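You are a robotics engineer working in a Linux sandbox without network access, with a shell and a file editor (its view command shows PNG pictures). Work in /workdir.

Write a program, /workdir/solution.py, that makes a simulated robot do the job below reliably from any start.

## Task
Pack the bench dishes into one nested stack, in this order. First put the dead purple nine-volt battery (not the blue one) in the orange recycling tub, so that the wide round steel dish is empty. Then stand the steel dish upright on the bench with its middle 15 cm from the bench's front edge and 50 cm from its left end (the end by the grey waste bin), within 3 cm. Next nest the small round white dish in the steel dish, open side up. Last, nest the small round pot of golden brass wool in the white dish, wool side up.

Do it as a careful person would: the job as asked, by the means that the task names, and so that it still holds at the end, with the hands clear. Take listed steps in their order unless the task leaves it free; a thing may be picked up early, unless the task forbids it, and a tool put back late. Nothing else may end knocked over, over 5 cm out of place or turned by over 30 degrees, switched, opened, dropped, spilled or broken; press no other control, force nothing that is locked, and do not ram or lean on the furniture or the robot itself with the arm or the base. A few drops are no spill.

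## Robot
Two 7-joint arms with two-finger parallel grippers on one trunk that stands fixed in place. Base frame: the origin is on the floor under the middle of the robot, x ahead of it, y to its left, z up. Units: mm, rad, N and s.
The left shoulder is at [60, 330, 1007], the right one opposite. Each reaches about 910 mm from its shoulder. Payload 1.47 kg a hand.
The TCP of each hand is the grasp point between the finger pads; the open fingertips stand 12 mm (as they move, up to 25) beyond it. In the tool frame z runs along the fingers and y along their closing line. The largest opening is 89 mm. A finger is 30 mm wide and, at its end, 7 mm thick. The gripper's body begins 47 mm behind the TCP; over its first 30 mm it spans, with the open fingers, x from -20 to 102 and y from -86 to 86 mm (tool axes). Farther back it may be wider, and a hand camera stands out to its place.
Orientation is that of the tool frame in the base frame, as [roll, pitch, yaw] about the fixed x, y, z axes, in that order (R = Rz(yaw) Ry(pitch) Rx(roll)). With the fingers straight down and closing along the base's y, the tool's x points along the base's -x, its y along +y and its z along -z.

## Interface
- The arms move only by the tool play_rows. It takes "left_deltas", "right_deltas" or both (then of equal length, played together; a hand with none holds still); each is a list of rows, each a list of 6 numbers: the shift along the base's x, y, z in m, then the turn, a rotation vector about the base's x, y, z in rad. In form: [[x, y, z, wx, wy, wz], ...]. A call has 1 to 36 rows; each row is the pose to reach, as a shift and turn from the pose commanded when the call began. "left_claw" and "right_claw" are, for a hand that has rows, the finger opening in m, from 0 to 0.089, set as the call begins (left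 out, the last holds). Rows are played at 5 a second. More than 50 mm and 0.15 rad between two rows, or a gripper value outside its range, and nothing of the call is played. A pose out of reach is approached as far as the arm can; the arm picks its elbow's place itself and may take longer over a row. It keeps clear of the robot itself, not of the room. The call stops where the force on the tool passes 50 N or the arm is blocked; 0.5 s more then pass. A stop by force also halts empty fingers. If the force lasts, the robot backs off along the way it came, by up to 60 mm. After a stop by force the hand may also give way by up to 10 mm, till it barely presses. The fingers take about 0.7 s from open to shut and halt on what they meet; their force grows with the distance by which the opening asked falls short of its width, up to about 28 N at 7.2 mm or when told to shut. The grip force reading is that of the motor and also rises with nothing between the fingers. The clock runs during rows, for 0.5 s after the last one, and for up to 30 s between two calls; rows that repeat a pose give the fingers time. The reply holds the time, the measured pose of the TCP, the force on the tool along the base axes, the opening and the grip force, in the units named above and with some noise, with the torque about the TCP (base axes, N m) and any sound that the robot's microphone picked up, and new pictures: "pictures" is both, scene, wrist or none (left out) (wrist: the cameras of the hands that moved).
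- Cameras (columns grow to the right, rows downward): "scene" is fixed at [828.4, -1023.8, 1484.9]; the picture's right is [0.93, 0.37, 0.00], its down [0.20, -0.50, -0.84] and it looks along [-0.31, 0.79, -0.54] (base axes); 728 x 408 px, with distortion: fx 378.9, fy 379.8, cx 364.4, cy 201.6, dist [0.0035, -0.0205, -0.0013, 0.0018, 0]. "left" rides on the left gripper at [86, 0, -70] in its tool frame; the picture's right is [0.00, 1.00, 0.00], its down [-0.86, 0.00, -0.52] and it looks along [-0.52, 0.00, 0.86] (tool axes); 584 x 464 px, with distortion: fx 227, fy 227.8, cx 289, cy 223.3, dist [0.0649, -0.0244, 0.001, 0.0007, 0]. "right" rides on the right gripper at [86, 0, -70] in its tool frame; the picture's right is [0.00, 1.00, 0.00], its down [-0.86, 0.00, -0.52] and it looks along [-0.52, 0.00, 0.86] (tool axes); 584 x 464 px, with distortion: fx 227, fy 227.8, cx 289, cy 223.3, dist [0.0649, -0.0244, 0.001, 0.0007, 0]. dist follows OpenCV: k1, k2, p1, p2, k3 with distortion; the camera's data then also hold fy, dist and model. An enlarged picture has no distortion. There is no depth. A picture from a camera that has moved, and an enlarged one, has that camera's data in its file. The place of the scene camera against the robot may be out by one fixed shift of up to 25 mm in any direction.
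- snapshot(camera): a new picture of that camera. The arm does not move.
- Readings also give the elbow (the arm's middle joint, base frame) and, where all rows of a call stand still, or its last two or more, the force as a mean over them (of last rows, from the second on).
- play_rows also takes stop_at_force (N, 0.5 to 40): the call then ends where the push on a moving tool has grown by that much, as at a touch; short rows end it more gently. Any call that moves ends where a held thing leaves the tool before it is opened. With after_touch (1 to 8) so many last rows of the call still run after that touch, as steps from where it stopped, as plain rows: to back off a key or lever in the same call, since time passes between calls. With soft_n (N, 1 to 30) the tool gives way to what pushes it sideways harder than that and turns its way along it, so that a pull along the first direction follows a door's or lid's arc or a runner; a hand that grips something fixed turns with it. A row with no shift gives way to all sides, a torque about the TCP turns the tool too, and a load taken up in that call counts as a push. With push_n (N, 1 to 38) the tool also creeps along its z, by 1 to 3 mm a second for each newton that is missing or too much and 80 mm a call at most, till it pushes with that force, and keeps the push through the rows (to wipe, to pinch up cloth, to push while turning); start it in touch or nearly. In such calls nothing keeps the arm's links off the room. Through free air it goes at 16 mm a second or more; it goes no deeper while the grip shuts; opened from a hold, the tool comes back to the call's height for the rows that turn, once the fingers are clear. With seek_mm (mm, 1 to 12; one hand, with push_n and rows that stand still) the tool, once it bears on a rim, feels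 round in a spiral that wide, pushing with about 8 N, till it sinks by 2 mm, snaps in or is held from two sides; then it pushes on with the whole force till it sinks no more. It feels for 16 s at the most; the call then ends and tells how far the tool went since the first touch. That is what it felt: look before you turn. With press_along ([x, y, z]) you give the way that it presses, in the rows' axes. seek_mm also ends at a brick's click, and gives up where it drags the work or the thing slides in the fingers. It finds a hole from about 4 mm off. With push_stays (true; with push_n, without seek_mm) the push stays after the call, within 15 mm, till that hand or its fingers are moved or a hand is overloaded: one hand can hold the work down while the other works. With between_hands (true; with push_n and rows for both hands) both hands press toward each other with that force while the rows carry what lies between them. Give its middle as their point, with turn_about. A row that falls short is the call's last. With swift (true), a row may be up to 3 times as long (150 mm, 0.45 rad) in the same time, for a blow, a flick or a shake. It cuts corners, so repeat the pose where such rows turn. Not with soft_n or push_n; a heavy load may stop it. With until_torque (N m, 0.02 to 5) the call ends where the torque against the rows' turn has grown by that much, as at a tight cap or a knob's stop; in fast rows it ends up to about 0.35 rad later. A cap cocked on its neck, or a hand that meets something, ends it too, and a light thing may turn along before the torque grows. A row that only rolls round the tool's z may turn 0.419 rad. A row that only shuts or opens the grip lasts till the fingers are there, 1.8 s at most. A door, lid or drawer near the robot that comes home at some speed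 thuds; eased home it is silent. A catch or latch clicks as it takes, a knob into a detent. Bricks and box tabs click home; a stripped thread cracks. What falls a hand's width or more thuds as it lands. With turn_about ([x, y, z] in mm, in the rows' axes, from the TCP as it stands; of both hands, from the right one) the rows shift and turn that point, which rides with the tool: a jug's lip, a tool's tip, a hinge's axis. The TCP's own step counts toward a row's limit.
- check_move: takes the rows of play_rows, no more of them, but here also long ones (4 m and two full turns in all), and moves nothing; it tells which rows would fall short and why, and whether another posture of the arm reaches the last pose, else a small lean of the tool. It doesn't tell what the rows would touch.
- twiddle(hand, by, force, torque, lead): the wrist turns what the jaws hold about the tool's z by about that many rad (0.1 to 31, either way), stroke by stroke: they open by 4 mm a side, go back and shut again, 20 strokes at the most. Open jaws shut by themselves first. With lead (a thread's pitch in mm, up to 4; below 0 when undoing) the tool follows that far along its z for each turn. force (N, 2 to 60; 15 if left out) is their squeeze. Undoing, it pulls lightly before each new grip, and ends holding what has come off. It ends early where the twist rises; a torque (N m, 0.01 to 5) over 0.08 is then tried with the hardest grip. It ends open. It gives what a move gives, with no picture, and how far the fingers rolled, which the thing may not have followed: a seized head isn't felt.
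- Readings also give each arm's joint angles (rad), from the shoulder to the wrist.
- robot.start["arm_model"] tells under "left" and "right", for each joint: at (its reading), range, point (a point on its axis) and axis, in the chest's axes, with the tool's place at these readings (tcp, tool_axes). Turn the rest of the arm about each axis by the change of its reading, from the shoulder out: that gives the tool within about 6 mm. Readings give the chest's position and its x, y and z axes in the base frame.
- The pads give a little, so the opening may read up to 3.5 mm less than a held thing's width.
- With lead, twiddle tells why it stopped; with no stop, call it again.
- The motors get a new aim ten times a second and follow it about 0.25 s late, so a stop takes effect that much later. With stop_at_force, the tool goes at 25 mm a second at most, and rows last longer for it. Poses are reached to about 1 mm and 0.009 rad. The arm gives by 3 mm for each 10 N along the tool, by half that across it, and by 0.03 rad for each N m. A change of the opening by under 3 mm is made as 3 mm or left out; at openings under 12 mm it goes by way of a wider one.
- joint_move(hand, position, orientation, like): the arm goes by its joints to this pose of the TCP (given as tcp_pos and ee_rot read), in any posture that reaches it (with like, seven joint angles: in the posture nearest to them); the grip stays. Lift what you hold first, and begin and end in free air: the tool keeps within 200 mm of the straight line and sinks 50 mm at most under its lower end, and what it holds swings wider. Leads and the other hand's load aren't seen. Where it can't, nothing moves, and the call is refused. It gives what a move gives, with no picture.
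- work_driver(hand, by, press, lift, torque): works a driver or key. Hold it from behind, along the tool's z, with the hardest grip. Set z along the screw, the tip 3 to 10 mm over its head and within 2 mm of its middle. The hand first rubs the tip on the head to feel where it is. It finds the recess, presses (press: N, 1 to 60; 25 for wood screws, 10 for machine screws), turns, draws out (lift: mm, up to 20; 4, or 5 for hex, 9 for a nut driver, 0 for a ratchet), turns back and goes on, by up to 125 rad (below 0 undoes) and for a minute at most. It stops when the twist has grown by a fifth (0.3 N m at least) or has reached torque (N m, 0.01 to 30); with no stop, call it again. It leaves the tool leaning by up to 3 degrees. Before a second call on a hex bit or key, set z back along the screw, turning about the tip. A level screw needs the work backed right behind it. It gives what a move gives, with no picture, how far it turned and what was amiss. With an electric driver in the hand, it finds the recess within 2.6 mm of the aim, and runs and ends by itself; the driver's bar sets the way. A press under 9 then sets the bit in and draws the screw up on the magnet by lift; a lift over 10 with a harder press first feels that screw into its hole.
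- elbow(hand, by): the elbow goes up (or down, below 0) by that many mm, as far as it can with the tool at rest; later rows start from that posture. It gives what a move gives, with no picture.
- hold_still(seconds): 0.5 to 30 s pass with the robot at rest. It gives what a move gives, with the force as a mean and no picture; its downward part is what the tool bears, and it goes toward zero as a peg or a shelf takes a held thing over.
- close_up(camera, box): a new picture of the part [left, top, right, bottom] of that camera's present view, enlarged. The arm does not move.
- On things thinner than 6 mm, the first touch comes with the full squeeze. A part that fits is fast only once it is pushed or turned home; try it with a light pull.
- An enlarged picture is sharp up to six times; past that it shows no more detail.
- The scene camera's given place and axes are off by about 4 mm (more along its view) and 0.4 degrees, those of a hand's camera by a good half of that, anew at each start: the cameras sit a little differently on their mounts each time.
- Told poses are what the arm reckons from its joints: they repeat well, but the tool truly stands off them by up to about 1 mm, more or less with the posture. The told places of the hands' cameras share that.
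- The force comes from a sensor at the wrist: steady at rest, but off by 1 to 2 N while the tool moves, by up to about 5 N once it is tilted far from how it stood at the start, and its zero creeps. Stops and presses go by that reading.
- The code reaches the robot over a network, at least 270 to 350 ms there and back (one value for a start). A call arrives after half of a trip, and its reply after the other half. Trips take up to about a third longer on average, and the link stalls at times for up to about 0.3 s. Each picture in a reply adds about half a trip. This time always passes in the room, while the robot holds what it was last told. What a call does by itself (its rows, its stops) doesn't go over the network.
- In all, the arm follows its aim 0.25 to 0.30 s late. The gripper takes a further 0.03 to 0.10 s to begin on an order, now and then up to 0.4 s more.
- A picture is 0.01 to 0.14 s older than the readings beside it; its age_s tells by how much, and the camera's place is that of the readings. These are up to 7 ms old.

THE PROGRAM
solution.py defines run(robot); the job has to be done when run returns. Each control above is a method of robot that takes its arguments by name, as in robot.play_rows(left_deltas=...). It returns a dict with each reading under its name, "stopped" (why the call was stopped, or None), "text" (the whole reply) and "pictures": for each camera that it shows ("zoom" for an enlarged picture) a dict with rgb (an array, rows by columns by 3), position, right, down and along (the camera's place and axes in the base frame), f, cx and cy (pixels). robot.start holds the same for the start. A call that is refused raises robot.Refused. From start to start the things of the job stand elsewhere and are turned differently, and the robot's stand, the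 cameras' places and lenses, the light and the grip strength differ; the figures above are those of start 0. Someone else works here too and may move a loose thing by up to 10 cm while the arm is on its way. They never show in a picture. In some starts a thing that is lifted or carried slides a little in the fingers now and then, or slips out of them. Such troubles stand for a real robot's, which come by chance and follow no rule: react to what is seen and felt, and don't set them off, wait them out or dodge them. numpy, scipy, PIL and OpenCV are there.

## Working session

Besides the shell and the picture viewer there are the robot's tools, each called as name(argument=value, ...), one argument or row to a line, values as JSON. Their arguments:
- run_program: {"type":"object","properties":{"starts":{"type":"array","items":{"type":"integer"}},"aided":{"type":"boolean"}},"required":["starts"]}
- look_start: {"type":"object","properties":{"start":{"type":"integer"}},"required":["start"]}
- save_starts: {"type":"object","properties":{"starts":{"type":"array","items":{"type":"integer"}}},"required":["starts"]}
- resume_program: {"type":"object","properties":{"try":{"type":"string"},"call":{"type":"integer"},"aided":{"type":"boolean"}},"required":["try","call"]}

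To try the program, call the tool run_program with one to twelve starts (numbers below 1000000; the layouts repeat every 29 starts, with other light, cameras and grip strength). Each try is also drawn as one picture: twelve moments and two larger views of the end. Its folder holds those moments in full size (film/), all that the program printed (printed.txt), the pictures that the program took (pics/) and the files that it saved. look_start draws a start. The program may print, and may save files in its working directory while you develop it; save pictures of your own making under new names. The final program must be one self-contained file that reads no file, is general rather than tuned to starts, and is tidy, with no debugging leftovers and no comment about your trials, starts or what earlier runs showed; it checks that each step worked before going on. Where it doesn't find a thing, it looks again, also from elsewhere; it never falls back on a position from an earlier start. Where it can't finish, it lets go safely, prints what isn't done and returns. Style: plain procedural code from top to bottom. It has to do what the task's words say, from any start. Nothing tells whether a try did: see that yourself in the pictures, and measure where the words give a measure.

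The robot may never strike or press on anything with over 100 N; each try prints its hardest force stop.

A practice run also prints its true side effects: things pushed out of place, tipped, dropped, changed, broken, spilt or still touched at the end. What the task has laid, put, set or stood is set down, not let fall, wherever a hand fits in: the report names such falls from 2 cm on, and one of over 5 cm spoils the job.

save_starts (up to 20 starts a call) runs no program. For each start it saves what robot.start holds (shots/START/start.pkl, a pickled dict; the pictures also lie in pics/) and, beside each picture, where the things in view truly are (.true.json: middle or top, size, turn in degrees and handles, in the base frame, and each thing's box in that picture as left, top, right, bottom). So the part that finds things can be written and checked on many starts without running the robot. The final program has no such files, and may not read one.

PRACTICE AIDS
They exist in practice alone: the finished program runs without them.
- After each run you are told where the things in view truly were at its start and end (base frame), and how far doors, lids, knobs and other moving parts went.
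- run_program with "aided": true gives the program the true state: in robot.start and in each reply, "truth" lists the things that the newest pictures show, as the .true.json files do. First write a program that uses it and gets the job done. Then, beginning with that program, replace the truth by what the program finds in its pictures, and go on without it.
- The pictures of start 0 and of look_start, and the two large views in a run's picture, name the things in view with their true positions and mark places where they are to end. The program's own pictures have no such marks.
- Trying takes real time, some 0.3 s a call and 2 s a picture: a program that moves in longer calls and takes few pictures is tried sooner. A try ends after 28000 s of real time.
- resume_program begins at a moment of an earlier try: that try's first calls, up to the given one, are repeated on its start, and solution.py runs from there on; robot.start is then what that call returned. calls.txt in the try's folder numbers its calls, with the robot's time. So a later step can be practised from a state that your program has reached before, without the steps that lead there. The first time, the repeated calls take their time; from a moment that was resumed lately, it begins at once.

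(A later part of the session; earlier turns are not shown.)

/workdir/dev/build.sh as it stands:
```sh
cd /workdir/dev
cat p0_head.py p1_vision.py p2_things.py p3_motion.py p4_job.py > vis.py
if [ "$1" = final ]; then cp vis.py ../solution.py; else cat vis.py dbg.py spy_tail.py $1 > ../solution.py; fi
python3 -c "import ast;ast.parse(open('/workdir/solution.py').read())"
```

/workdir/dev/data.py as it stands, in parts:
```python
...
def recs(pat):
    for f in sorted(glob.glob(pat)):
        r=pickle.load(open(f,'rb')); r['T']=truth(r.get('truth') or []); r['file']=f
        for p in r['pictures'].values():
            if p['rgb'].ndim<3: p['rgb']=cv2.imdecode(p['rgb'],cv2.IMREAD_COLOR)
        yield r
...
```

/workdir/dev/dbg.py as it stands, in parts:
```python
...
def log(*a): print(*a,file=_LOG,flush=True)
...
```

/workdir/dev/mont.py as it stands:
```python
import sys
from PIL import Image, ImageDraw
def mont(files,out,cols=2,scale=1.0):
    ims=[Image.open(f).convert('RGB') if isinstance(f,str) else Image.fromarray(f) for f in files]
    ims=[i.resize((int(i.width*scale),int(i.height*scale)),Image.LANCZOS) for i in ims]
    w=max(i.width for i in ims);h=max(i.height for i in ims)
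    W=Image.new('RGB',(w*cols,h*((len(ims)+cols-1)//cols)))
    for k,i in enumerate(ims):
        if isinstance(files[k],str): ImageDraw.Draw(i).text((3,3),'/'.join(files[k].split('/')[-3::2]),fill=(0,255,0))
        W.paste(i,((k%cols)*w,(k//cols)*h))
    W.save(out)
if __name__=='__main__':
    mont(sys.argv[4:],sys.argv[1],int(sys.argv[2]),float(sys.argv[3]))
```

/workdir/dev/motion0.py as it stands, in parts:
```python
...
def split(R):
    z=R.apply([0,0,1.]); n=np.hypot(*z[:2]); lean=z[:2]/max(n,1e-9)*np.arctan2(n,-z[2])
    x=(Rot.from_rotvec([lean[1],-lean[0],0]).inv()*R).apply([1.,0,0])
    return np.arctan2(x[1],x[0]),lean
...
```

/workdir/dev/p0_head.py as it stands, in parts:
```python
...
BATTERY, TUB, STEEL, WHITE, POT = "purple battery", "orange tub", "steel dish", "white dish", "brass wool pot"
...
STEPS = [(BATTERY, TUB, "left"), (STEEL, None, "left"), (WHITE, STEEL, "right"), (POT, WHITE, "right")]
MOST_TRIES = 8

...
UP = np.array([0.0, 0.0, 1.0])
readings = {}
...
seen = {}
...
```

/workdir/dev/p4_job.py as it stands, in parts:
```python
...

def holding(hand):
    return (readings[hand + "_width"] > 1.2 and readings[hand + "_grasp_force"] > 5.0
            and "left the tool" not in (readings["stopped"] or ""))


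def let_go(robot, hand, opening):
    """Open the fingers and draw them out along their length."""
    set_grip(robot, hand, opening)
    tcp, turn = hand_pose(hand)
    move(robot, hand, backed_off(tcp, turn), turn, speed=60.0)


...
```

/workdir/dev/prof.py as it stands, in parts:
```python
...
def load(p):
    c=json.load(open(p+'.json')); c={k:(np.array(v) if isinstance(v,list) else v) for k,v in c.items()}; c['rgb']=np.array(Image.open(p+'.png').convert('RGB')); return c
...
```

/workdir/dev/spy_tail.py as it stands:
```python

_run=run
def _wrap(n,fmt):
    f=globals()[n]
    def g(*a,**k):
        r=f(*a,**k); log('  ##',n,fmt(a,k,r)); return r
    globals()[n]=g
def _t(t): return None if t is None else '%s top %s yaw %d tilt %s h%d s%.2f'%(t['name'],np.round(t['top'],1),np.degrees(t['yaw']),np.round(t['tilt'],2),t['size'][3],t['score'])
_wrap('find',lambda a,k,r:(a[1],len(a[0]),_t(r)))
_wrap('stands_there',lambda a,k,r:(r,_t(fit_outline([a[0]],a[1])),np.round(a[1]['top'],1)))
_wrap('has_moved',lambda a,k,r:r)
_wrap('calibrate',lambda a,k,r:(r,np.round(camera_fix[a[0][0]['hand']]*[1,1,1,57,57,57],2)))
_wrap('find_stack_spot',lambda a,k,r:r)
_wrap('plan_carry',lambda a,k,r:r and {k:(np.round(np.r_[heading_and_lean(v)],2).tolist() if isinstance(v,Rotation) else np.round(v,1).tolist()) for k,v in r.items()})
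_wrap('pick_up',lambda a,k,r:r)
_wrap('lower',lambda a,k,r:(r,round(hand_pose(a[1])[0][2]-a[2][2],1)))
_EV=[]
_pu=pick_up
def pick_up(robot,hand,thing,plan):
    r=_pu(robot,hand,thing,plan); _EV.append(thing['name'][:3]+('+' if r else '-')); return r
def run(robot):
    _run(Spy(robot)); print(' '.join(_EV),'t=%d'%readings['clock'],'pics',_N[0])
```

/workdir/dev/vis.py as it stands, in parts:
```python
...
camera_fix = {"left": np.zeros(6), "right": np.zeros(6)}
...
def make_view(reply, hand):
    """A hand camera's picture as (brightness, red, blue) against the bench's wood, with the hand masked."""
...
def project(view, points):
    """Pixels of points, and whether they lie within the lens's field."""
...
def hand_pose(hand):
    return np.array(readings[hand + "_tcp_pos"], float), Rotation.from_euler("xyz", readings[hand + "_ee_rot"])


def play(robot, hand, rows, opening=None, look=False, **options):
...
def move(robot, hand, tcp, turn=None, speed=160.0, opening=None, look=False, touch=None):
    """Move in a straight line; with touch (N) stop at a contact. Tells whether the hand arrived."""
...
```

```bash
cd /workdir; for s in 54 57 49; do echo == $s; sed -n '/plan_carry/,$p' runs/012_start$s/log.txt | cut -c1-175 | grep -B9 -A1 "pick_up False" | grep -v plan_carry; done; for s in 47 51 49; do echo == $s; sed -n '/plan_carry/,$p' runs/012_start$s/log.txt | cut -c1-150 | grep -B2 -A2 "left the\|has_moved True\|lower (np.False" | head -30; done
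```

```text
== 54
  ## find ('orange tub', 2, 'orange tub top [528.2 287.4 960. ] yaw 70 tilt [-0.  0.] h60 s0.81')
  ## find ('purple battery', 2, 'purple battery top [528.4 287.7 946.2] yaw 77 tilt [-0. -0.] h44 s0.81')
t94.2 left n6 at [615.3, 216.8, 1043.1] F [0.1, -0.1, -0.1] w 30.3 g 0.0 j7 -0.201  pic 18
t96.7 left n7 at [549.8, 46.4, 1041.8] F [-0.3, -0.1, -0.3] w 30.3 g 0.2 j7 0.232  pic 19
  ## find ('steel dish', 2, 'steel dish top [639.  109.3 941.4] yaw 8 tilt [0. 0.] h41 s0.94')
t100.6 left n14 at [557.1, 141.9, 996.4] F [-0.2, 0.0, -0.1] w 34.4 g 0.0 j7 -1.587  pic 20
        true parts dish [571.0, 65.0, 921.0] -88.0 0
  ## stands_there (False, 'steel dish top [639.  109.3 941.4] yaw 8 tilt [0. 0.] h41 s0.00', array([639. , 109.3, 941.4]))
  ## pick_up False
t104.4 left n14 at [613.3, 214.6, 1042.6] F [0.0, -0.4, -0.1] w 34.4 g 0.0 j7 -0.188  pic 21
== 57
  ## find ('orange tub', 2, 'orange tub top [657.9 382.9 960.5] yaw 105 tilt [-0.  0.] h60 s0.84')
  ## find ('purple battery', 2, 'purple battery top [657.6 383.9 946.2] yaw 103 tilt [ 0. -0.] h44 s0.76')
t98.3 left n6 at [560.3, 263.4, 1042.2] F [0.2, -0.1, -0.2] w 30.4 g 0.1 j7 -0.248  pic 18
t100.8 left n7 at [504.5, 93.0, 1043.0] F [0.1, 0.1, -0.2] w 30.4 g 0.0 j7 0.19  pic 19
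  ## find ('steel dish', 2, 'steel dish top [591.1 159.6 941.4] yaw 8 tilt [-0.  0.] h41 s0.89')
t104.8 left n14 at [506.6, 186.8, 995.8] F [0.1, 0.0, -0.2] w 33.5 g 0.0 j7 -1.588  pic 20
        true parts dish [577.0, 94.0, 921.0] -95.0 0
  ## stands_there (False, 'steel dish top [591.1 159.6 941.4] yaw 8 tilt [-0.  0.] h41 s0.00', array([591.1, 159.6, 941.4]))
  ## pick_up False
t108.7 left n14 at [560.4, 264.9, 1042.7] F [0.0, 0.0, -0.2] w 33.5 g 0.0 j7 -0.251  pic 21
== 49
  ## find ('orange tub', 2, 'orange tub top [450.4 326.4 960.2] yaw 54 tilt [-0. -0.] h60 s1.00')
  ## find ('purple battery', 2, 'purple battery top [450.4 326.3 949.1] yaw 60 tilt [-0. -0.] h44 s0.85')
t97.6 left n6 at [511.9, 266.2, 1042.5] F [-0.1, 0.0, -0.3] w 30.4 g 0.0 j7 -0.298  pic 18
t100.2 left n7 at [452.0, 95.5, 1043.3] F [-0.2, 0.1, -0.2] w 30.4 g 0.1 j7 0.138  pic 19
  ## find ('steel dish', 2, 'steel dish top [539.9 160.4 941.4] yaw 8 tilt [0. 0.] h41 s0.93')
t104.2 left n14 at [456.5, 190.6, 995.4] F [-0.2, 0.1, -0.2] w 33.5 g 0.0 j7 -1.567  pic 20
        true parts dish [518.0, 97.0, 921.0] -89.0 0
  ## stands_there (False, 'steel dish top [539.9 160.4 941.4] yaw 8 tilt [0. 0.] h41 s0.00', array([539.9, 160.4, 941.4]))
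  ## pick_up False
t108.1 left n14 at [512.5, 265.6, 1042.9] F [0.0, -0.2, -0.1] w 33.5 g 0.0 j7 -0.283  pic 21
== 47
t74.5 left n9 at [535.8, 159.0, 1032.7] F [0.0, 0.3, 0.1] w 26.4 g 28.0 j7 0.387  
        true nine volt battery [539.0, 159.0, 1010.0] -90.0 0
t76.2 left n10 at [555.9, 233.8, 1032.4] F [-0.2, 0.4, 0.2] w 0.0 g 22.2 j7 0.07 stopped in row 5 (left hand): the held thing left the tool; the comma
        true nine volt battery [547.0, 191.0, 938.0] -94.0 0
t78.5 left n4 at [556.0, 233.9, 1032.4] F [0.1, 0.2, 0.2] w 30.7 g 0.0 j7 0.072  
--
t216.2 right n8 at [497.2, -547.7, 998.6] F [0.0, -0.3, -1.6] w 63.6 g 27.8 j7 0.03  
        true brass wool pot [501.0, -549.0, 977.0] -33.0 0
t220.7 right n26 at [530.3, -166.7, 997.9] F [0.0, -0.6, 0.1] w 0.0 g 22.3 j7 0.899 stopped in row 19 (right hand): the held thing left the tool; the 
        true brass wool pot [534.0, -216.0, 913.0] -36.0 0
t222.9 right n4 at [530.3, -166.4, 998.0] F [-0.2, -0.3, 0.2] w 69.1 g 0.0 j7 0.899  
== 51
== 49
  ## stands_there (True, 'brass wool pot top [ 456.1 -422.9  926.6] yaw -9 tilt [-0.  0.] h26 s0.98', array([ 456.6, -422.7,  926.6]))
  ## pick_up True
t210.8 right n8 at [456.5, -422.8, 991.1] F [0.3, -0.5, 0.2] w 0.0 g 18.7 j7 0.068 stopped in row 6 (right hand): the held thing left the tool; the co
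        true brass wool pot [457.0, -415.0, 913.0] -54.0 0
t213.1 right n4 at [456.5, -422.7, 991.0] F [0.3, -0.4, 0.2] w 69.2 g 0.1 j7 0.068  
```

```bash
cd /workdir; sed -n '/plan_carry/,$p' runs/012_start51/log.txt | cut -c1-200 | sed -n '24,85p'
```

```text
t109.0 left n7 at [504.1, 92.3, 1042.6] F [0.0, 0.3, 0.0] w 30.5 g 0.0 j7 0.222  pic 21
  ## find ('steel dish', 2, 'steel dish top [589.8 159.8 941.4] yaw -8 tilt [0. 0.] h41 s0.92')
  ## plan_carry {'tcp': [520.4, 182.1, 945.8], 'turn': [-1.88, 0.29, -0.09], 'held_turn': [-1.88, 0.36, -0.12], 'width': 5.0, 'opening': 34.0, 'release': 24.0, 'cost': 0.1, 'rise': 19.8, 'drop': 20.0,
t113.0 left n14 at [505.4, 186.8, 995.9] F [0.1, 0.2, 0.2] w 34.5 g 0.1 j7 -1.532  pic 22
  ## stands_there (True, 'steel dish top [589.4 160.  941.4] yaw -5 tilt [-0.  0.] h41 s0.93', array([589.8, 159.8, 941.4]))
t116.5 left n12 at [520.7, 182.6, 946.0] F [0.0, 0.1, 0.5] w 34.5 g 0.1 j7 -1.545  
t118.6 left n4 at [521.2, 182.2, 946.5] F [0.4, 0.2, 1.7] w 5.5 g 27.3 j7 -1.543  pic 23
        true parts dish [590.0, 160.0, 921.0] -90.0 0
  ## stands_there (True, 'steel dish top [590.3 162.5 941.4] yaw 0 tilt [0. 0.] h41 s0.84', array([589.8, 159.8, 941.4]))
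  ## pick_up True
t120.6 left n4 at [519.8, 182.7, 967.5] F [-2.8, 1.8, 3.4] w 7.2 g 0.2 j7 -1.525  
        true parts dish [592.0, 155.0, 921.0] -84.0 0
t122.4 left n4 at [520.1, 182.6, 965.4] F [0.0, 0.2, 0.3] w 24.0 g 0.1 j7 -1.525  
t124.3 left n5 at [506.9, 186.1, 998.2] F [0.1, 0.2, 0.2] w 24.0 g 0.1 j7 -1.492  
t128.2 left n15 at [558.7, 264.7, 1043.1] F [0.1, 0.2, 0.3] w 24.0 g 0.1 j7 -0.211  pic 24
t130.7 left n7 at [503.2, 93.6, 1042.4] F [-0.2, 0.1, 0.0] w 24.0 g 0.1 j7 0.229  pic 25
  ## find ('steel dish', 2, 'steel dish top [592.1 155.3 941.3] yaw -8 tilt [0. 0.] h41 s0.92')
  ## plan_carry {'tcp': [522.9, 178.0, 945.7], 'turn': [-1.89, 0.28, -0.1], 'held_turn': [-1.89, 0.36, -0.12], 'width': 5.0, 'opening': 34.0, 'release': 24.0, 'cost': 0.1, 'rise': 19.9, 'drop': 20.0, 
t134.6 left n14 at [508.4, 183.0, 995.8] F [-0.1, 0.3, 0.1] w 34.0 g 0.1 j7 -1.52  pic 26
  ## stands_there (True, 'steel dish top [592.  155.7 941.3] yaw -14 tilt [-0.  0.] h41 s0.97', array([592.1, 155.3, 941.3]))
t138.2 left n12 at [522.7, 178.3, 945.7] F [0.0, 0.4, 0.5] w 34.0 g 0.1 j7 -1.553  
t140.3 left n4 at [522.9, 178.1, 946.2] F [0.4, 0.1, 1.0] w 4.0 g 26.1 j7 -1.552  pic 27
  ## stands_there (True, 'steel dish top [592.3 155.8 941.3] yaw -2 tilt [0.   0.01] h41 s0.83', array([592.1, 155.3, 941.3]))
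  ## pick_up True
t142.2 left n4 at [522.7, 178.3, 966.3] F [-0.1, 0.0, 0.6] w 0.0 g 22.7 j7 -1.545  
        true parts dish [597.0, 153.0, 921.0] -82.0 0
t144.3 left n4 at [522.5, 178.4, 965.2] F [0.0, 0.4, 0.3] w 24.0 g 0.0 j7 -1.545  
t146.2 left n5 at [509.6, 182.6, 998.8] F [0.2, 0.3, 0.2] w 24.0 g 0.0 j7 -1.531  
t150.1 left n15 at [562.5, 259.5, 1042.6] F [0.0, 0.4, 0.2] w 24.0 g 0.0 j7 -0.223  pic 28
t152.6 left n7 at [504.8, 89.1, 1042.8] F [-0.1, 0.2, 0.2] w 24.0 g 0.1 j7 0.227  pic 29
  ## find ('steel dish', 2, 'steel dish top [596.4 152.5 941.3] yaw -9 tilt [-0.  0.] h41 s0.94')
  ## plan_carry {'tcp': [527.2, 175.4, 945.7], 'turn': [-1.89, 0.28, -0.1], 'held_turn': [-1.89, 0.36, -0.12], 'width': 5.0, 'opening': 34.0, 'release': 24.0, 'cost': 0.1, 'rise': 19.9, 'drop': 20.0, 
t156.6 left n14 at [513.1, 180.8, 996.1] F [0.0, 0.4, 0.2] w 34.0 g 0.1 j7 -1.534  pic 30
  ## stands_there (True, 'steel dish top [596.3 153.1 941.3] yaw -4 tilt [-0.  0.] h41 s0.90', array([596.4, 152.5, 941.3]))
t160.1 left n12 at [527.0, 175.9, 945.6] F [0.0, 0.3, 0.1] w 34.0 g 0.1 j7 -1.546  
t162.1 left n4 at [526.4, 175.3, 945.5] F [0.5, 0.5, 0.7] w 3.2 g 25.4 j7 -1.541  pic 31
        true parts dish [595.0, 153.0, 921.0] -83.0 0
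  ## stands_there (True, 'steel dish top [596.1 154.8 941.3] yaw 2 tilt [-0.  0.] h41 s0.76', array([596.4, 152.5, 941.3]))
  ## pick_up True
t164.1 left n4 at [527.5, 175.6, 964.4] F [-0.1, 0.2, -2.7] w 3.2 g 25.6 j7 -1.525  
        true parts dish [597.0, 153.0, 941.0] -83.0 1
t167.9 left n11 at [528.6, -5.0, 967.3] F [-0.1, 0.4, -2.6] w 3.2 g 25.2 j7 -1.105  
        true parts dish [599.0, -29.0, 945.0] -83.0 1
t170.4 left n12 at [527.3, -5.4, 944.2] F [-0.2, 0.3, -1.5] w 3.2 g 25.8 j7 -1.087 stopped in row 8 (left hand): the force on the tool changed by as much 
        true parts dish [597.0, -29.0, 922.0] -83.0 1
  ## lower (np.True_, np.float64(-1.2))
t173.0 left n4 at [527.5, -5.7, 943.3] F [0.2, 0.4, 0.5] w 24.0 g 0.1 j7 -1.087  
        true parts dish [598.0, -29.0, 921.0] -83.0 0
t175.3 left n7 at [507.5, 1.0, 995.5] F [0.1, 0.2, 0.2] w 24.0 g 0.1 j7 -1.101  
t178.7 left n13 at [595.5, 80.5, 1042.8] F [0.0, 0.3, 0.2] w 24.0 g 0.1 j7 -0.209  pic 32
t181.3 left n7 at [494.6, -69.0, 1042.9] F [0.1, 0.7, 0.2] w 24.0 g 0.1 j7 0.201  pic 33
  ## find ('steel dish', 2, 'steel dish top [597.6 -29.1 941.3] yaw 9 tilt [-0.  0.] h41 s0.83')
t184.8 left n12 at [549.1, 286.2, 1177.6] F [0.2, 0.3, 0.2] w 24.0 g 0.0 j7 0.035  
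t188.0 right n12 at [500.0, 19.8, 1043.0] F [0.1, -0.1, 0.3] w 88.8 g 0.0 j7 0.204  pic 34
t190.5 right n7 at [587.7, -137.9, 1042.4] F [0.2, -0.4, 0.4] w 88.8 g 0.0 j7 -0.229  pic 35
  ## find ('steel dish', 2, 'steel dish top [596.  -28.  941.4] yaw 8 tilt [ 0. -0.] h41 s0.82')
t192.8 right n6 at [438.9, -163.8, 1042.5] F [0.1, 0.2, 0.3] w 88.8 g 0.1 j7 0.4  pic 36
t195.3 right n7 at [474.0, -340.3, 1043.1] F [0.1, 0.0, 0.9] w 88.8 g 0.0 j7 -0.009  pic 37
  ## find ('white dish', 2, 'white dish top [ 516.4 -241.1  930.2] yaw -11 tilt [ 0. -0.] h30 s1.00')
  ## plan_carry {'tcp': [465.4, -251.0, 940.1], 'turn': [-1.38, 0.39, 0.08], 'held_turn': [-1.38, 0.39, 0.08], 'width': 7.0, 'opening': 34.0, 'release': 15.0, 'cost': 0.8, 'rise': 61.3, 'drop': 47.1, 
t199.6 right n15 at [443.4, -255.4, 995.0] F [0.3, -0.1, 0.4] w 33.5 g 0.0 j7 1.606  pic 38
  ## stands_there (True, 'white dish top [ 516.8 -240.3  930.2] yaw -21 tilt [ 0. -0.] h30 s0.97', array([ 516.4, -241.1,  930.2]))
```

```bash
cd /workdir/dev; cat stage1.py; python3 - <<'E'
s=open('p4_job.py').read()
old=s[s.index("def holding("):s.index("def let_go(")]
new='''def holding(robot, hand):
    """Whether the fingers press on something; after a stop, or while they are slack, they get time to settle."""
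    if readings["stopped"] or readings[hand + "_grasp_force"] < 12.0:
        play(robot, hand, [np.zeros(6)] * 4)
    return readings[hand + "_width"] > 1.2 and readings[hand + "_grasp_force"] > 5.0


'''
s=s.replace(old,new).replace("holding(hand)","holding(robot, hand)")
open('p4_job.py','w').write(s)
s=open('p0_head.py').read()
s=s.replace("MOST_TRIES = 8","MOST_TRIES = 12")
open('p0_head.py','w').write(s)
E
cat > stage2.py <<'E'

# staged drops while passing over the holder's rim
_carry=carry; _CNT={}
_PLAN={POT:[[35,62,50,75],[50,22,68,82],[62,42,28,90]]}
def carry(robot,hand,thing,plan,holder):
    name=thing['name']; k=_CNT.get(name,0); _CNT[name]=k+1
    if name in _PLAN:
        mode=int(round((seen[STEEL]['top'][0]-546)/50))%3
        radii=_PLAN[name][mode]
        if k<len(radii):
            lifted, above = plan["tcp"] + plan["rise"] * UP, plan["end_tcp"] + plan["drop"] * UP
            move(robot,hand,lifted,plan['held_turn'],speed=60.0)
            d=above-lifted; L=np.hypot(d[0],d[1]); u=d/L
            if L<150: u=np.array([0.2,0.98,0.0])
            move(robot,hand,above-u*(radii[k]+14),plan['end_turn'],speed=110.0)
            log('STAGE',name,radii[k]); _EV.append('drop%d'%radii[k])
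            play(robot,hand,[np.r_[u*0.011*(i+1),0,0,0] for i in range(3)]+[np.r_[u*0.033,0,0,0]]*3,plan['width']+12)
            tcp, turn = hand_pose(hand)
            thing["top"] = tcp + (turn * plan["held_turn"].inv()).apply(thing["top"] - plan["tcp"])
            let_go(robot, hand, plan["width"]+12)
            return
    _carry(robot,hand,thing,plan,holder)
E
sh build.sh stage2.py; grep -n "holding" p4_job.py
```

```text
# staging of awkward states: the first carry of each thing is let go at a bad place
_carry=carry; _done=set()
def carry(robot,hand,thing,plan,holder):
    n=thing['name']; mode=int(abs(robot.start['truth'][0]['centre'][0]+robot.start['right_tcp_pos'][0]*10))%3 if False else MODE(robot)
    if n in _done or n==STEEL: return _carry(robot,hand,thing,plan,holder)
    _done.add(n); log('STAGE',n,mode)
    lifted, above = plan["tcp"] + plan["rise"] * UP, plan["end_tcp"] + plan["drop"] * UP
    move(robot,hand,lifted,plan['held_turn'],speed=60.)
    if not holding(hand): return let_go(robot,hand,plan['release'])
    if n==BATTERY:
        h,l=heading_and_lean(plan['turn']); t=orient(h,0.95*unit(h))
        p={0:plan['tcp']+[-5,8,6],1:plan['tcp']+[-20,-125,-8],2:plan['tcp']+[0,-25,8]}[mode]
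        move(robot,hand,np.r_[p[:2],1040],t); move(robot,hand,np.r_[p[:2],985 if mode!=1 else 945],t,touch=3.)
        set_grip(robot,hand,60); move(robot,hand,hand_pose(hand)[0]+60*UP)
        thing['top']=np.r_[p[:2],930]; return
    off={WHITE:{0:(10,-42),1:(-35,-20),2:(0,-85)},POT:{0:(5,-26),1:(-10,-48),2:(10,-80)}}[n][mode]
    p=above+np.r_[off,0]
    move(robot,hand,p,plan['end_turn']); move(robot,hand,p-12*UP,touch=3.)
    set_grip(robot,hand,plan['opening']); move(robot,hand,hand_pose(hand)[0]+50*UP,speed=60.)
    thing['top']=thing['top']+p-plan['tcp']
def MODE(robot): return {540:0,590:1,640:2}[int([t for t in robot.start['truth'] if t['name']=='parts dish'][0]['centre'][0])]
154:def holding(robot, hand):
196:    placed = (move(robot, hand, lifted, plan["held_turn"], speed=60.0) and holding(robot, hand)
197:              and move(robot, hand, above, plan["end_turn"], speed=110.0, look=bool(landmark)) and holding(robot, hand)
200:    if not placed and holding(robot, hand):
203:            if holding(robot, hand):
205:        if holding(robot, hand):
278:    if holding(robot, hand):
```

run_program(
  starts=[46,50,55,47,52,48],
  aided=true,
)

```text
start 46: the program ran to its end; ended at 349 s after 115 calls; force stops 0; side effects: brass wool tipped; picture: runs/013_start46/film.png
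truly, at the start (base frame, mm): nine volt battery middle [540.0, 110.0, 938.0], turned -90.0 degrees; battery recycling tub middle [511.0, 249.0, 930.0], turned 2.0 degrees; parts dish middle [540.0, 110.0, 921.0], turned -90.0 degrees; bare bench front top [540.0, -170.0, 900.0], turned -90.0 degrees; oil dish middle [520.0, -271.0, 916.0], turned 64.0 degrees; brass wool pot middle [508.0, -432.0, 913.0], turned -42.0 degrees
truly, at the end (base frame, mm): nine volt battery middle [512.0, 249.0, 928.0], turned -91.0 degrees; battery recycling tub middle [511.0, 249.0, 930.0], turned 2.0 degrees; parts dish middle [545.0, -79.0, 921.0], turned -88.0 degrees; bare bench front top [540.0, -170.0, 900.0], turned -90.0 degrees; oil dish middle [544.0, -79.0, 930.0], turned 63.0 degrees; brass wool pot middle [537.0, -264.0, 913.0], turned 80.0 degrees; solder spool middle [720.0, -380.0, 917.0], turned -150.0 degrees; wiring block middle [730.0, -285.0, 916.0], turned -90.0 degrees; grimy bridge cover middle [725.0, 150.0, 908.0], turned -78.0 degrees; black probe lead middle [755.0, -202.0, 903.0]; spare pickup middle [730.0, 50.0, 908.0], turned -82.0 degrees; grimy knob middle [800.0, 120.0, 910.0], turned -90.0 degrees; red probe lead middle [753.0, -106.0, 903.0]; iron cord middle [755.0, -579.0, 906.0]; nine volt battery middle [710.0, -15.0, 924.0], turned -90.0 degrees; soldering iron middle [919.0, -468.0, 943.0], turned -90.0 degrees
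truly, parts that move: cleaner start button slides from 0 (shut) to 3 (open) mm: -0 at the start, -0 to -0 on the way, -0 at the end; heat dial turns from 0 (shut) to 240 (open) degrees: 0 at the start, 0 to 0 on the way, 0 at the end; meter dial turns from 0 (shut) to 100 (open) degrees: 0 at the start, 0 to 0 on the way, 0 at the end; soldering station switch turns from -22 (shut) to 22 (open) degrees: -22 at the start, -22 to -22 on the way, -22 at the end; fume fan switch turns from -22 (shut) to 22 (open) degrees: -22 at the start, -22 to -22 on the way, -22 at the end
Stopped because the brass wool pot wasn't found. Not done:
- the brass wool pot in the white dish
pur+ ste- ste+ whi+ bra+ drop35 bra+ drop62 t=348 pics 79

start 50: the program ran to its end; ended at 311 s after 99 calls; force stops 0; side effects: brass wool tipped; picture: runs/013_start50/film.png
truly, at the start (base frame, mm): nine volt battery middle [590.0, 160.0, 938.0], turned -90.0 degrees; battery recycling tub middle [489.0, 396.0, 930.0], turned 66.0 degrees; parts dish middle [590.0, 160.0, 921.0], turned -90.0 degrees; bare bench front top [590.0, -120.0, 900.0], turned -90.0 degrees; oil dish middle [550.0, -183.0, 916.0], turned -83.0 degrees; brass wool pot middle [534.0, -426.0, 913.0], turned -24.0 degrees
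truly, at the end (base frame, mm): nine volt battery middle [490.0, 396.0, 928.0], turned -120.0 degrees; battery recycling tub middle [490.0, 396.0, 930.0], turned 66.0 degrees; parts dish middle [596.0, -29.0, 921.0], turned -90.0 degrees; bare bench front top [590.0, -120.0, 900.0], turned -90.0 degrees; oil dish middle [597.0, -30.0, 930.0], turned -84.0 degrees; brass wool pot middle [560.0, -214.0, 913.0], turned -9.0 degrees; solder spool middle [770.0, -330.0, 917.0], turned -150.0 degrees; grimy bridge cover middle [775.0, 200.0, 908.0], turned -78.0 degrees; wiring block middle [780.0, -235.0, 916.0], turned -90.0 degrees; spare pickup middle [780.0, 100.0, 908.0], turned -82.0 degrees; rusty screw middle [851.0, 265.0, 903.0], turned -90.0 degrees; nine volt battery middle [760.0, 35.0, 924.0], turned -90.0 degrees; black probe lead middle [805.0, -152.0, 903.0]; rusty screw middle [860.0, 253.0, 903.0], turned -70.0 degrees; grimy knob middle [850.0, 170.0, 910.0], turned -90.0 degrees; iron cord middle [805.0, -529.0, 906.0]
truly, parts that move: cleaner start button slides from 0 (shut) to 3 (open) mm: -0 at the start, -0 to -0 on the way, -0 at the end; heat dial turns from 0 (shut) to 240 (open) degrees: 0 at the start, 0 to 0 on the way, 0 at the end; soldering station switch turns from -22 (shut) to 22 (open) degrees: -22 at the start, -22 to -22 on the way, -22 at the end; meter dial turns from 0 (shut) to 100 (open) degrees: 0 at the start, 0 to 0 on the way, 0 at the end
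Stopped because the brass wool pot wasn't found. Not done:
- the brass wool pot in the white dish
pur+ ste+ whi+ bra- bra+ drop50 t=311 pics 69

start 55: the program ran to its end; ended at 310 s after 101 calls; force stops 0; side effects: brass wool tipped; picture: runs/013_start55/film.png
truly, at the start (base frame, mm): nine volt battery middle [640.0, 110.0, 938.0], turned -90.0 degrees; battery recycling tub middle [701.0, 331.0, 930.0], turned 99.0 degrees; parts dish middle [640.0, 110.0, 921.0], turned -90.0 degrees; bare bench front top [640.0, -170.0, 900.0], turned -90.0 degrees; oil dish middle [583.0, -363.0, 916.0], turned 133.0 degrees; brass wool pot middle [715.0, -391.0, 913.0], turned 3.0 degrees
truly, at the end (base frame, mm): battery recycling tub middle [701.0, 331.0, 930.0], turned 99.0 degrees; parts dish middle [643.0, -80.0, 921.0], turned -90.0 degrees; bare bench front top [640.0, -170.0, 900.0], turned -90.0 degrees; oil dish middle [641.0, -78.0, 930.0], turned 135.0 degrees; brass wool pot middle [755.0, -130.0, 932.0], turned -152.0 degrees; solder spool middle [820.0, -380.0, 917.0], turned -150.0 degrees; wiring block middle [830.0, -285.0, 916.0], turned -90.0 degrees; grimy bridge cover middle [825.0, 150.0, 908.0], turned -78.0 degrees; black probe lead middle [855.0, -202.0, 903.0]
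truly, parts that move: cleaner start button slides from 0 (shut) to 3 (open) mm: -0 at the start, -0 to -0 on the way, -0 at the end; heat dial turns from 0 (shut) to 240 (open) degrees: 0 at the start, 0 to 0 on the way, 0 at the end; meter dial turns from 0 (shut) to 100 (open) degrees: 0 at the start, 0 to 0 on the way, 0 at the end; soldering station switch turns from -22 (shut) to 22 (open) degrees: -22 at the start, -22 to -22 on the way, -22 at the end; fume fan switch turns from -22 (shut) to 22 (open) degrees: -22 at the start, -22 to -22 on the way, -22 at the end
Stopped because the brass wool pot wasn't found. Not done:
- the brass wool pot in the white dish
pur+ ste+ whi+ bra- bra+ drop62 t=310 pics 71

start 47: the program ran to its end; ended at 281 s after 89 calls; force stops 0; side effects: brass wool tipped; picture: runs/013_start47/film.png
truly, at the start (base frame, mm): nine volt battery middle [540.0, 160.0, 938.0], turned -90.0 degrees; battery recycling tub middle [583.0, 316.0, 930.0], turned 76.0 degrees; parts dish middle [540.0, 160.0, 921.0], turned -90.0 degrees; bare bench front top [540.0, -120.0, 900.0], turned -90.0 degrees; oil dish middle [515.0, -220.0, 916.0], turned 85.0 degrees; brass wool pot middle [501.0, -549.0, 913.0], turned -32.0 degrees
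truly, at the end (base frame, mm): nine volt battery middle [582.0, 315.0, 928.0], turned -106.0 degrees; battery recycling tub middle [583.0, 316.0, 930.0], turned 76.0 degrees; parts dish middle [545.0, -29.0, 921.0], turned -94.0 degrees; bare bench front top [540.0, -120.0, 900.0], turned -90.0 degrees; oil dish middle [543.0, -29.0, 930.0], turned 87.0 degrees; brass wool pot middle [530.0, -145.0, 932.0], turned -16.0 degrees; solder spool middle [720.0, -330.0, 917.0], turned -150.0 degrees; grimy bridge cover middle [725.0, 200.0, 908.0], turned -78.0 degrees; wiring block middle [730.0, -235.0, 916.0], turned -90.0 degrees; rusty screw middle [801.0, 265.0, 903.0], turned -90.0 degrees; spare pickup middle [730.0, 100.0, 908.0], turned -82.0 degrees; rusty screw middle [810.0, 253.0, 903.0], turned -70.0 degrees; grimy knob middle [800.0, 170.0, 910.0], turned -90.0 degrees; black probe lead middle [755.0, -152.0, 903.0]; nine volt battery middle [710.0, 35.0, 924.0], turned -90.0 degrees; iron cord middle [755.0, -529.0, 906.0]
truly, parts that move: cleaner start button slides from 0 (shut) to 3 (open) mm: -0 at the start, -0 to -0 on the way, -0 at the end; ultrasonic cleaner lid turns from 0 (shut) to 98 (open) degrees: -0 at the start, -0 to -0 on the way, -0 at the end; heat dial turns from 0 (shut) to 240 (open) degrees: 0 at the start, 0 to 0 on the way, 0 at the end; soldering station switch turns from -22 (shut) to 22 (open) degrees: -22 at the start, -22 to -22 on the way, -22 at the end; meter dial turns from 0 (shut) to 100 (open) degrees: 0 at the start, 0 to 0 on the way, 0 at the end
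Stopped because the brass wool pot wasn't found. Not done:
- the brass wool pot in the white dish
pur+ ste- ste+ whi+ bra+ drop35 t=280 pics 59

start 52: the program ran to its end; ended at 303 s after 104 calls; force stops 0; side effects: brass wool tipped; picture: runs/013_start52/film.png
truly, at the start (base frame, mm): nine volt battery middle [590.0, 160.0, 938.0], turned -90.0 degrees; battery recycling tub middle [553.0, 404.0, 930.0], turned 50.0 degrees; parts dish middle [590.0, 160.0, 921.0], turned -90.0 degrees; bare bench front top [590.0, -120.0, 900.0], turned -90.0 degrees; oil dish middle [526.0, -186.0, 916.0], turned 10.0 degrees; brass wool pot middle [555.0, -330.0, 913.0], turned 50.0 degrees
truly, at the end (base frame, mm): nine volt battery middle [554.0, 404.0, 928.0], turned -130.0 degrees; battery recycling tub middle [553.0, 404.0, 930.0], turned 50.0 degrees; parts dish middle [598.0, -26.0, 921.0], turned -86.0 degrees; bare bench front top [590.0, -120.0, 900.0], turned -90.0 degrees; oil dish middle [596.0, -26.0, 930.0], turned 11.0 degrees; brass wool pot middle [575.0, -201.0, 913.0], turned -61.0 degrees; solder spool middle [770.0, -330.0, 917.0], turned -150.0 degrees; grimy bridge cover middle [775.0, 200.0, 908.0], turned -78.0 degrees; wiring block middle [780.0, -235.0, 916.0], turned -90.0 degrees; spare pickup middle [780.0, 100.0, 908.0], turned -82.0 degrees; rusty screw middle [851.0, 265.0, 903.0], turned -90.0 degrees; nine volt battery middle [760.0, 35.0, 924.0], turned -90.0 degrees; black probe lead middle [805.0, -152.0, 903.0]; rusty screw middle [860.0, 253.0, 903.0], turned -70.0 degrees; grimy knob middle [850.0, 170.0, 910.0], turned -90.0 degrees; iron cord middle [805.0, -529.0, 906.0]
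truly, parts that move: cleaner start button slides from 0 (shut) to 3 (open) mm: -0 at the start, -0 to -0 on the way, -0 at the end; heat dial turns from 0 (shut) to 240 (open) degrees: 0 at the start, 0 to 0 on the way, 0 at the end; soldering station switch turns from -22 (shut) to 22 (open) degrees: -22 at the start, -22 to -22 on the way, -22 at the end; meter dial turns from 0 (shut) to 100 (open) degrees: 0 at the start, 0 to 0 on the way, 0 at the end
Stopped because the brass wool pot wasn't found. Not done:
- the brass wool pot in the white dish
pur+ pur+ ste+ whi+ bra+ drop50 t=303 pics 68

start 48: the program ran to its end; ended at 286 s after 94 calls; force stops 0; side effects: brass wool tipped; picture: runs/013_start48/film.png
truly, at the start (base frame, mm): nine volt battery middle [640.0, 210.0, 938.0], turned -90.0 degrees; battery recycling tub middle [637.0, 448.0, 930.0], turned 161.0 degrees; parts dish middle [640.0, 210.0, 921.0], turned -90.0 degrees; bare bench front top [640.0, -70.0, 900.0], turned -90.0 degrees; oil dish middle [583.0, -170.0, 916.0], turned -92.0 degrees; brass wool pot middle [702.0, -173.0, 913.0], turned 165.0 degrees
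truly, at the end (base frame, mm): nine volt battery middle [637.0, 447.0, 928.0], turned -15.0 degrees; battery recycling tub middle [637.0, 448.0, 930.0], turned 161.0 degrees; parts dish middle [646.0, 21.0, 921.0], turned -90.0 degrees; bare bench front top [640.0, -70.0, 900.0], turned -90.0 degrees; oil dish middle [645.0, 20.0, 930.0], turned -93.0 degrees; brass wool pot middle [695.0, -153.0, 913.0], turned -149.0 degrees; grimy bridge cover middle [825.0, 250.0, 908.0], turned -78.0 degrees; solder spool middle [820.0, -280.0, 917.0], turned -150.0 degrees; spare pickup middle [830.0, 150.0, 908.0], turned -82.0 degrees; wiring block middle [830.0, -185.0, 916.0], turned -90.0 degrees; nine volt battery middle [810.0, 85.0, 924.0], turned -90.0 degrees; iron cord middle [855.0, -479.0, 906.0]; rusty screw middle [901.0, 315.0, 903.0], turned -90.0 degrees; grimy knob middle [900.0, 220.0, 910.0], turned -90.0 degrees
truly, parts that move: cleaner start button slides from 0 (shut) to 3 (open) mm: -0 at the start, -0 to -0 on the way, -0 at the end; heat dial turns from 0 (shut) to 240 (open) degrees: 0 at the start, 0 to 0 on the way, 0 at the end; soldering station switch turns from -22 (shut) to 22 (open) degrees: -22 at the start, -22 to -22 on the way, -22 at the end; meter dial turns from 0 (shut) to 100 (open) degrees: 0 at the start, 0 to 0 on the way, 0 at the end
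Stopped because the brass wool pot wasn't found. Not done:
- the brass wool pot in the white dish
pur+ ste+ whi+ bra+ drop62 t=285 pics 64
```

```bash
cd /workdir; for s in 46 50 55 47 52 48; do echo == $s; grep -B3 -A4 STAGE runs/013_start$s/log.txt | cut -c1-110 | grep -v "##"; done; python3 - <<'E'
import json,glob
t=json.load(open(sorted(glob.glob('/workdir/shots/1/**/*right*.true.json',recursive=True))[0]))
for x in (t if isinstance(t,list) else t.get('things',t)):
    if 'wool' in x['name'] or 'oil' in x['name']: print(x)
E
```

```text
== 46
        true brass wool pot [508.0, -432.0, 976.0] -43.0 0
t206.7 right n16 at [534.7, -129.6, 997.9] F [-0.2, 0.0, -1.5] w 63.3 g 27.4 j7 0.712  
        true brass wool pot [538.0, -130.0, 969.0] -40.0 0
STAGE brass wool pot 35
t208.8 right n6 at [538.5, -96.5, 997.2] F [-0.2, 0.0, 0.2] w 75.6 g 0.0 j7 0.777  
        true brass wool pot [530.0, -173.0, 933.0] -38.0 54
t210.4 right n4 at [538.5, -96.6, 997.2] F [-0.2, 0.1, 0.0] w 75.6 g 0.1 j7 0.777  
t212.3 right n5 at [533.0, -95.2, 1032.6] F [0.0, 0.1, -0.1] w 75.6 g 0.1 j7 0.771  
--
        true brass wool pot [531.0, -172.0, 994.0] -36.0 56
t259.6 right n10 at [525.6, -157.5, 997.9] F [0.0, 0.2, -1.6] w 64.1 g 27.1 j7 0.124  
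        true brass wool pot [528.0, -157.0, 975.0] -51.0 1
STAGE brass wool pot 62
t261.7 right n6 at [531.9, -125.4, 997.0] F [-0.1, 0.2, 0.0] w 75.9 g 0.0 j7 0.112  
        true oil dish [544.0, -79.0, 930.0] 63.0 0
        true brass wool pot [537.0, -264.0, 913.0] 80.0 180
t263.3 right n4 at [531.9, -125.4, 997.1] F [-0.2, 0.1, 0.0] w 75.9 g 0.1 j7 0.112  
== 50
        true brass wool pot [526.0, -505.0, 977.0] -22.0 0
t223.4 right n21 at [587.6, -93.7, 998.6] F [0.2, 0.3, -1.6] w 64.1 g 26.5 j7 0.653  
        true brass wool pot [587.0, -92.0, 977.0] -23.0 0
STAGE brass wool pot 50
t225.6 right n6 at [592.1, -61.7, 998.1] F [0.3, 0.0, -0.3] w 75.9 g 0.0 j7 0.693  
        true brass wool pot [560.0, -214.0, 913.0] -9.0 180
t227.4 right n4 at [592.1, -61.7, 998.1] F [0.1, 0.2, -0.2] w 75.9 g 0.1 j7 0.693  
t229.3 right n5 at [592.7, -61.4, 1033.7] F [0.1, 0.2, -0.1] w 75.9 g 0.1 j7 0.702  
== 55
        true brass wool pot [746.0, -298.0, 977.0] 7.0 0
t218.9 right n10 at [670.8, -147.6, 998.0] F [0.3, -0.5, -1.7] w 63.6 g 27.8 j7 0.243  
        true brass wool pot [674.0, -147.0, 978.0] 7.0 1
STAGE brass wool pot 62
t221.0 right n6 at [656.6, -118.3, 998.0] F [0.0, -0.5, -0.2] w 76.0 g 0.0 j7 0.304  
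        true oil dish [641.0, -78.0, 930.0] 135.0 0
        true brass wool pot [745.0, -135.0, 932.0] -152.0 90
t222.8 right n4 at [656.6, -118.3, 997.9] F [0.0, -0.2, 0.0] w 76.0 g 0.0 j7 0.304  
== 47
        true brass wool pot [501.0, -550.0, 976.0] -32.0 0
t213.5 right n24 at [537.4, -78.2, 998.1] F [-0.1, -0.3, -1.3] w 63.6 g 27.8 j7 0.953  
        true brass wool pot [539.0, -79.0, 977.0] -32.0 0
STAGE brass wool pot 35
t215.5 right n6 at [540.0, -44.9, 998.6] F [-0.1, 0.0, 0.2] w 76.1 g 0.1 j7 0.995  
        true brass wool pot [530.0, -145.0, 932.0] -16.0 90
t217.2 right n4 at [540.0, -44.9, 998.6] F [0.0, -0.1, 0.2] w 76.1 g 0.1 j7 0.995  
t219.1 right n5 at [541.0, -45.1, 1033.6] F [-0.2, -0.1, 0.0] w 76.1 g 0.1 j7 0.993  
== 52
        true brass wool pot [555.0, -330.0, 977.0] 49.0 0
t220.3 right n14 at [588.2, -90.1, 998.5] F [0.2, -0.2, -1.4] w 63.6 g 27.8 j7 0.555  
        true brass wool pot [587.0, -89.0, 977.0] 50.0 0
STAGE brass wool pot 50
t222.3 right n6 at [591.8, -57.9, 998.2] F [0.1, -0.3, 0.3] w 75.9 g 0.0 j7 0.613  
        true brass wool pot [575.0, -201.0, 913.0] -61.0 180
t223.9 right n4 at [591.8, -57.9, 998.2] F [0.3, -0.3, 0.4] w 75.9 g 0.0 j7 0.613  
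t225.8 right n5 at [591.9, -57.7, 1033.4] F [0.2, 0.0, 0.0] w 75.9 g 0.0 j7 0.606  
== 48
        true brass wool pot [702.0, -174.0, 975.0] 165.0 0
t196.1 right n8 at [663.1, -55.9, 996.9] F [0.4, -0.7, -1.3] w 63.2 g 21.8 j7 0.291  
        true brass wool pot [666.0, -56.0, 976.0] 165.0 0
STAGE brass wool pot 62
t198.2 right n6 at [653.9, -24.1, 997.3] F [0.1, -0.5, 0.2] w 75.6 g 0.0 j7 0.346  
        true oil dish [645.0, 20.0, 930.0] -93.0 0
        true brass wool pot [695.0, -153.0, 913.0] -149.0 180
t199.9 right n4 at [654.0, -24.1, 997.3] F [0.1, -0.4, 0.1] w 75.6 g 0.1 j7 0.346  
{'name': 'oil dish', 'centre': [582.0, -186.0, 916.0], 'size': [100.0, 98.0, 32.0], 'yaw': -169.0, 'tilt': 0, 'foot_top_z': [900.0, 932.0], 'box': [254, 227, 299, 265]}
{'name': 'brass wool pot', 'centre': [654.0, -314.0, 913.0], 'size': [64.0, 64.0, 26.0], 'yaw': 31.0, 'tilt': 0, 'foot_top_z': [900.0, 926.0], 'box': [210, 254, 239, 281]}
```

```bash
cd /workdir; cat /tmp/v.py; for s in 46 47 55 48; do echo == $s; sed -n '/STAGE/,$p' runs/013_start$s/log.txt | grep -B2 "find ('brass" | grep -o "pic [0-9]*" | tr '\n' ' '; echo; done
```

```text
import sys; sys.path.insert(0,'/workdir/dev')
from data import *
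ims=[]
for n in sys.argv[2:]:
    r=next(recs('/workdir/runs/%s/rec_%03d.pkl'%(sys.argv[1],int(n))))
    im=list(r['pictures'].values())[0]['rgb'].copy(); cv2.putText(im,n,(5,25),0,0.9,(0,255,0),2); ims.append(im)
mont(ims,'/tmp/a.png',min(3,len(ims)),1 if len(ims)<4 else .8)
== 46
pic 44 pic 45 pic 46 pic 47 pic 48 pic 49 pic 50 pic 51 pic 56 pic 57 pic 58 pic 59 pic 60 pic 61 pic 62 pic 63 pic 64 pic 65 pic 66 pic 67 pic 68 pic 69 pic 70 pic 71 pic 72 pic 73 pic 74 pic 75 pic 76 pic 77 pic 78 pic 79 
== 47
pic 46 pic 47 pic 48 pic 49 pic 50 pic 51 pic 52 pic 53 pic 54 pic 55 pic 56 pic 57 pic 58 pic 59 
== 55
pic 48 pic 49 pic 50 pic 51 pic 52 pic 53 pic 54 pic 55 pic 56 pic 57 pic 58 pic 59 pic 60 pic 61 pic 62 pic 63 pic 64 pic 65 pic 66 pic 67 pic 68 pic 69 pic 70 pic 71 
== 48
pic 41 pic 42 pic 43 pic 44 pic 45 pic 46 pic 47 pic 48 pic 49 pic 50 pic 51 pic 52 pic 53 pic 54 pic 55 pic 56 pic 57 pic 58 pic 59 pic 60 pic 61 pic 62 pic 63 pic 64 
```

```bash
cd /workdir; cat > /tmp/crop.py <<'E'
import sys; sys.path.insert(0,'/workdir/dev')
from data import *
import vis, numpy as np
ims=[]
for a in sys.argv[1:]:
    run,n=a.split(':')
    r=next(recs('/workdir/runs/%s/rec_%03d.pkl'%(run,int(n))))
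    h=list(r['pictures'])[0]; vis.camera_fix.update(r['fix'])
    v=vis.make_view(r,h)
    t=[t for t in r['truth'] if t['name']=='brass wool pot']
    if not t: continue
    p=vis.project(v,np.array(t[0]['centre']))[0].astype(int)
    im=cv2.copyMakeBorder(r['pictures'][h]['rgb'],100,100,100,100,0)[p[1]+20:p[1]+180,p[0]+20:p[0]+180]
    im=cv2.resize(im,None,fx=2.4,fy=2.4,interpolation=cv2.INTER_CUBIC); cv2.putText(im,a[4:]+' t%d'%t[0]['tilt'],(5,20),0,0.6,(0,255,0),2); ims.append(im)
mont(ims,'/tmp/a.png',4,1)
E
python3 /tmp/crop.py 013_start46:46 013_start46:47 013_start46:48 013_start46:58 013_start46:60 013_start47:48 013_start47:49 013_start47:51 013_start55:50 013_start55:51 013_start48:43 013_start48:44
```

```text
(no output)
```

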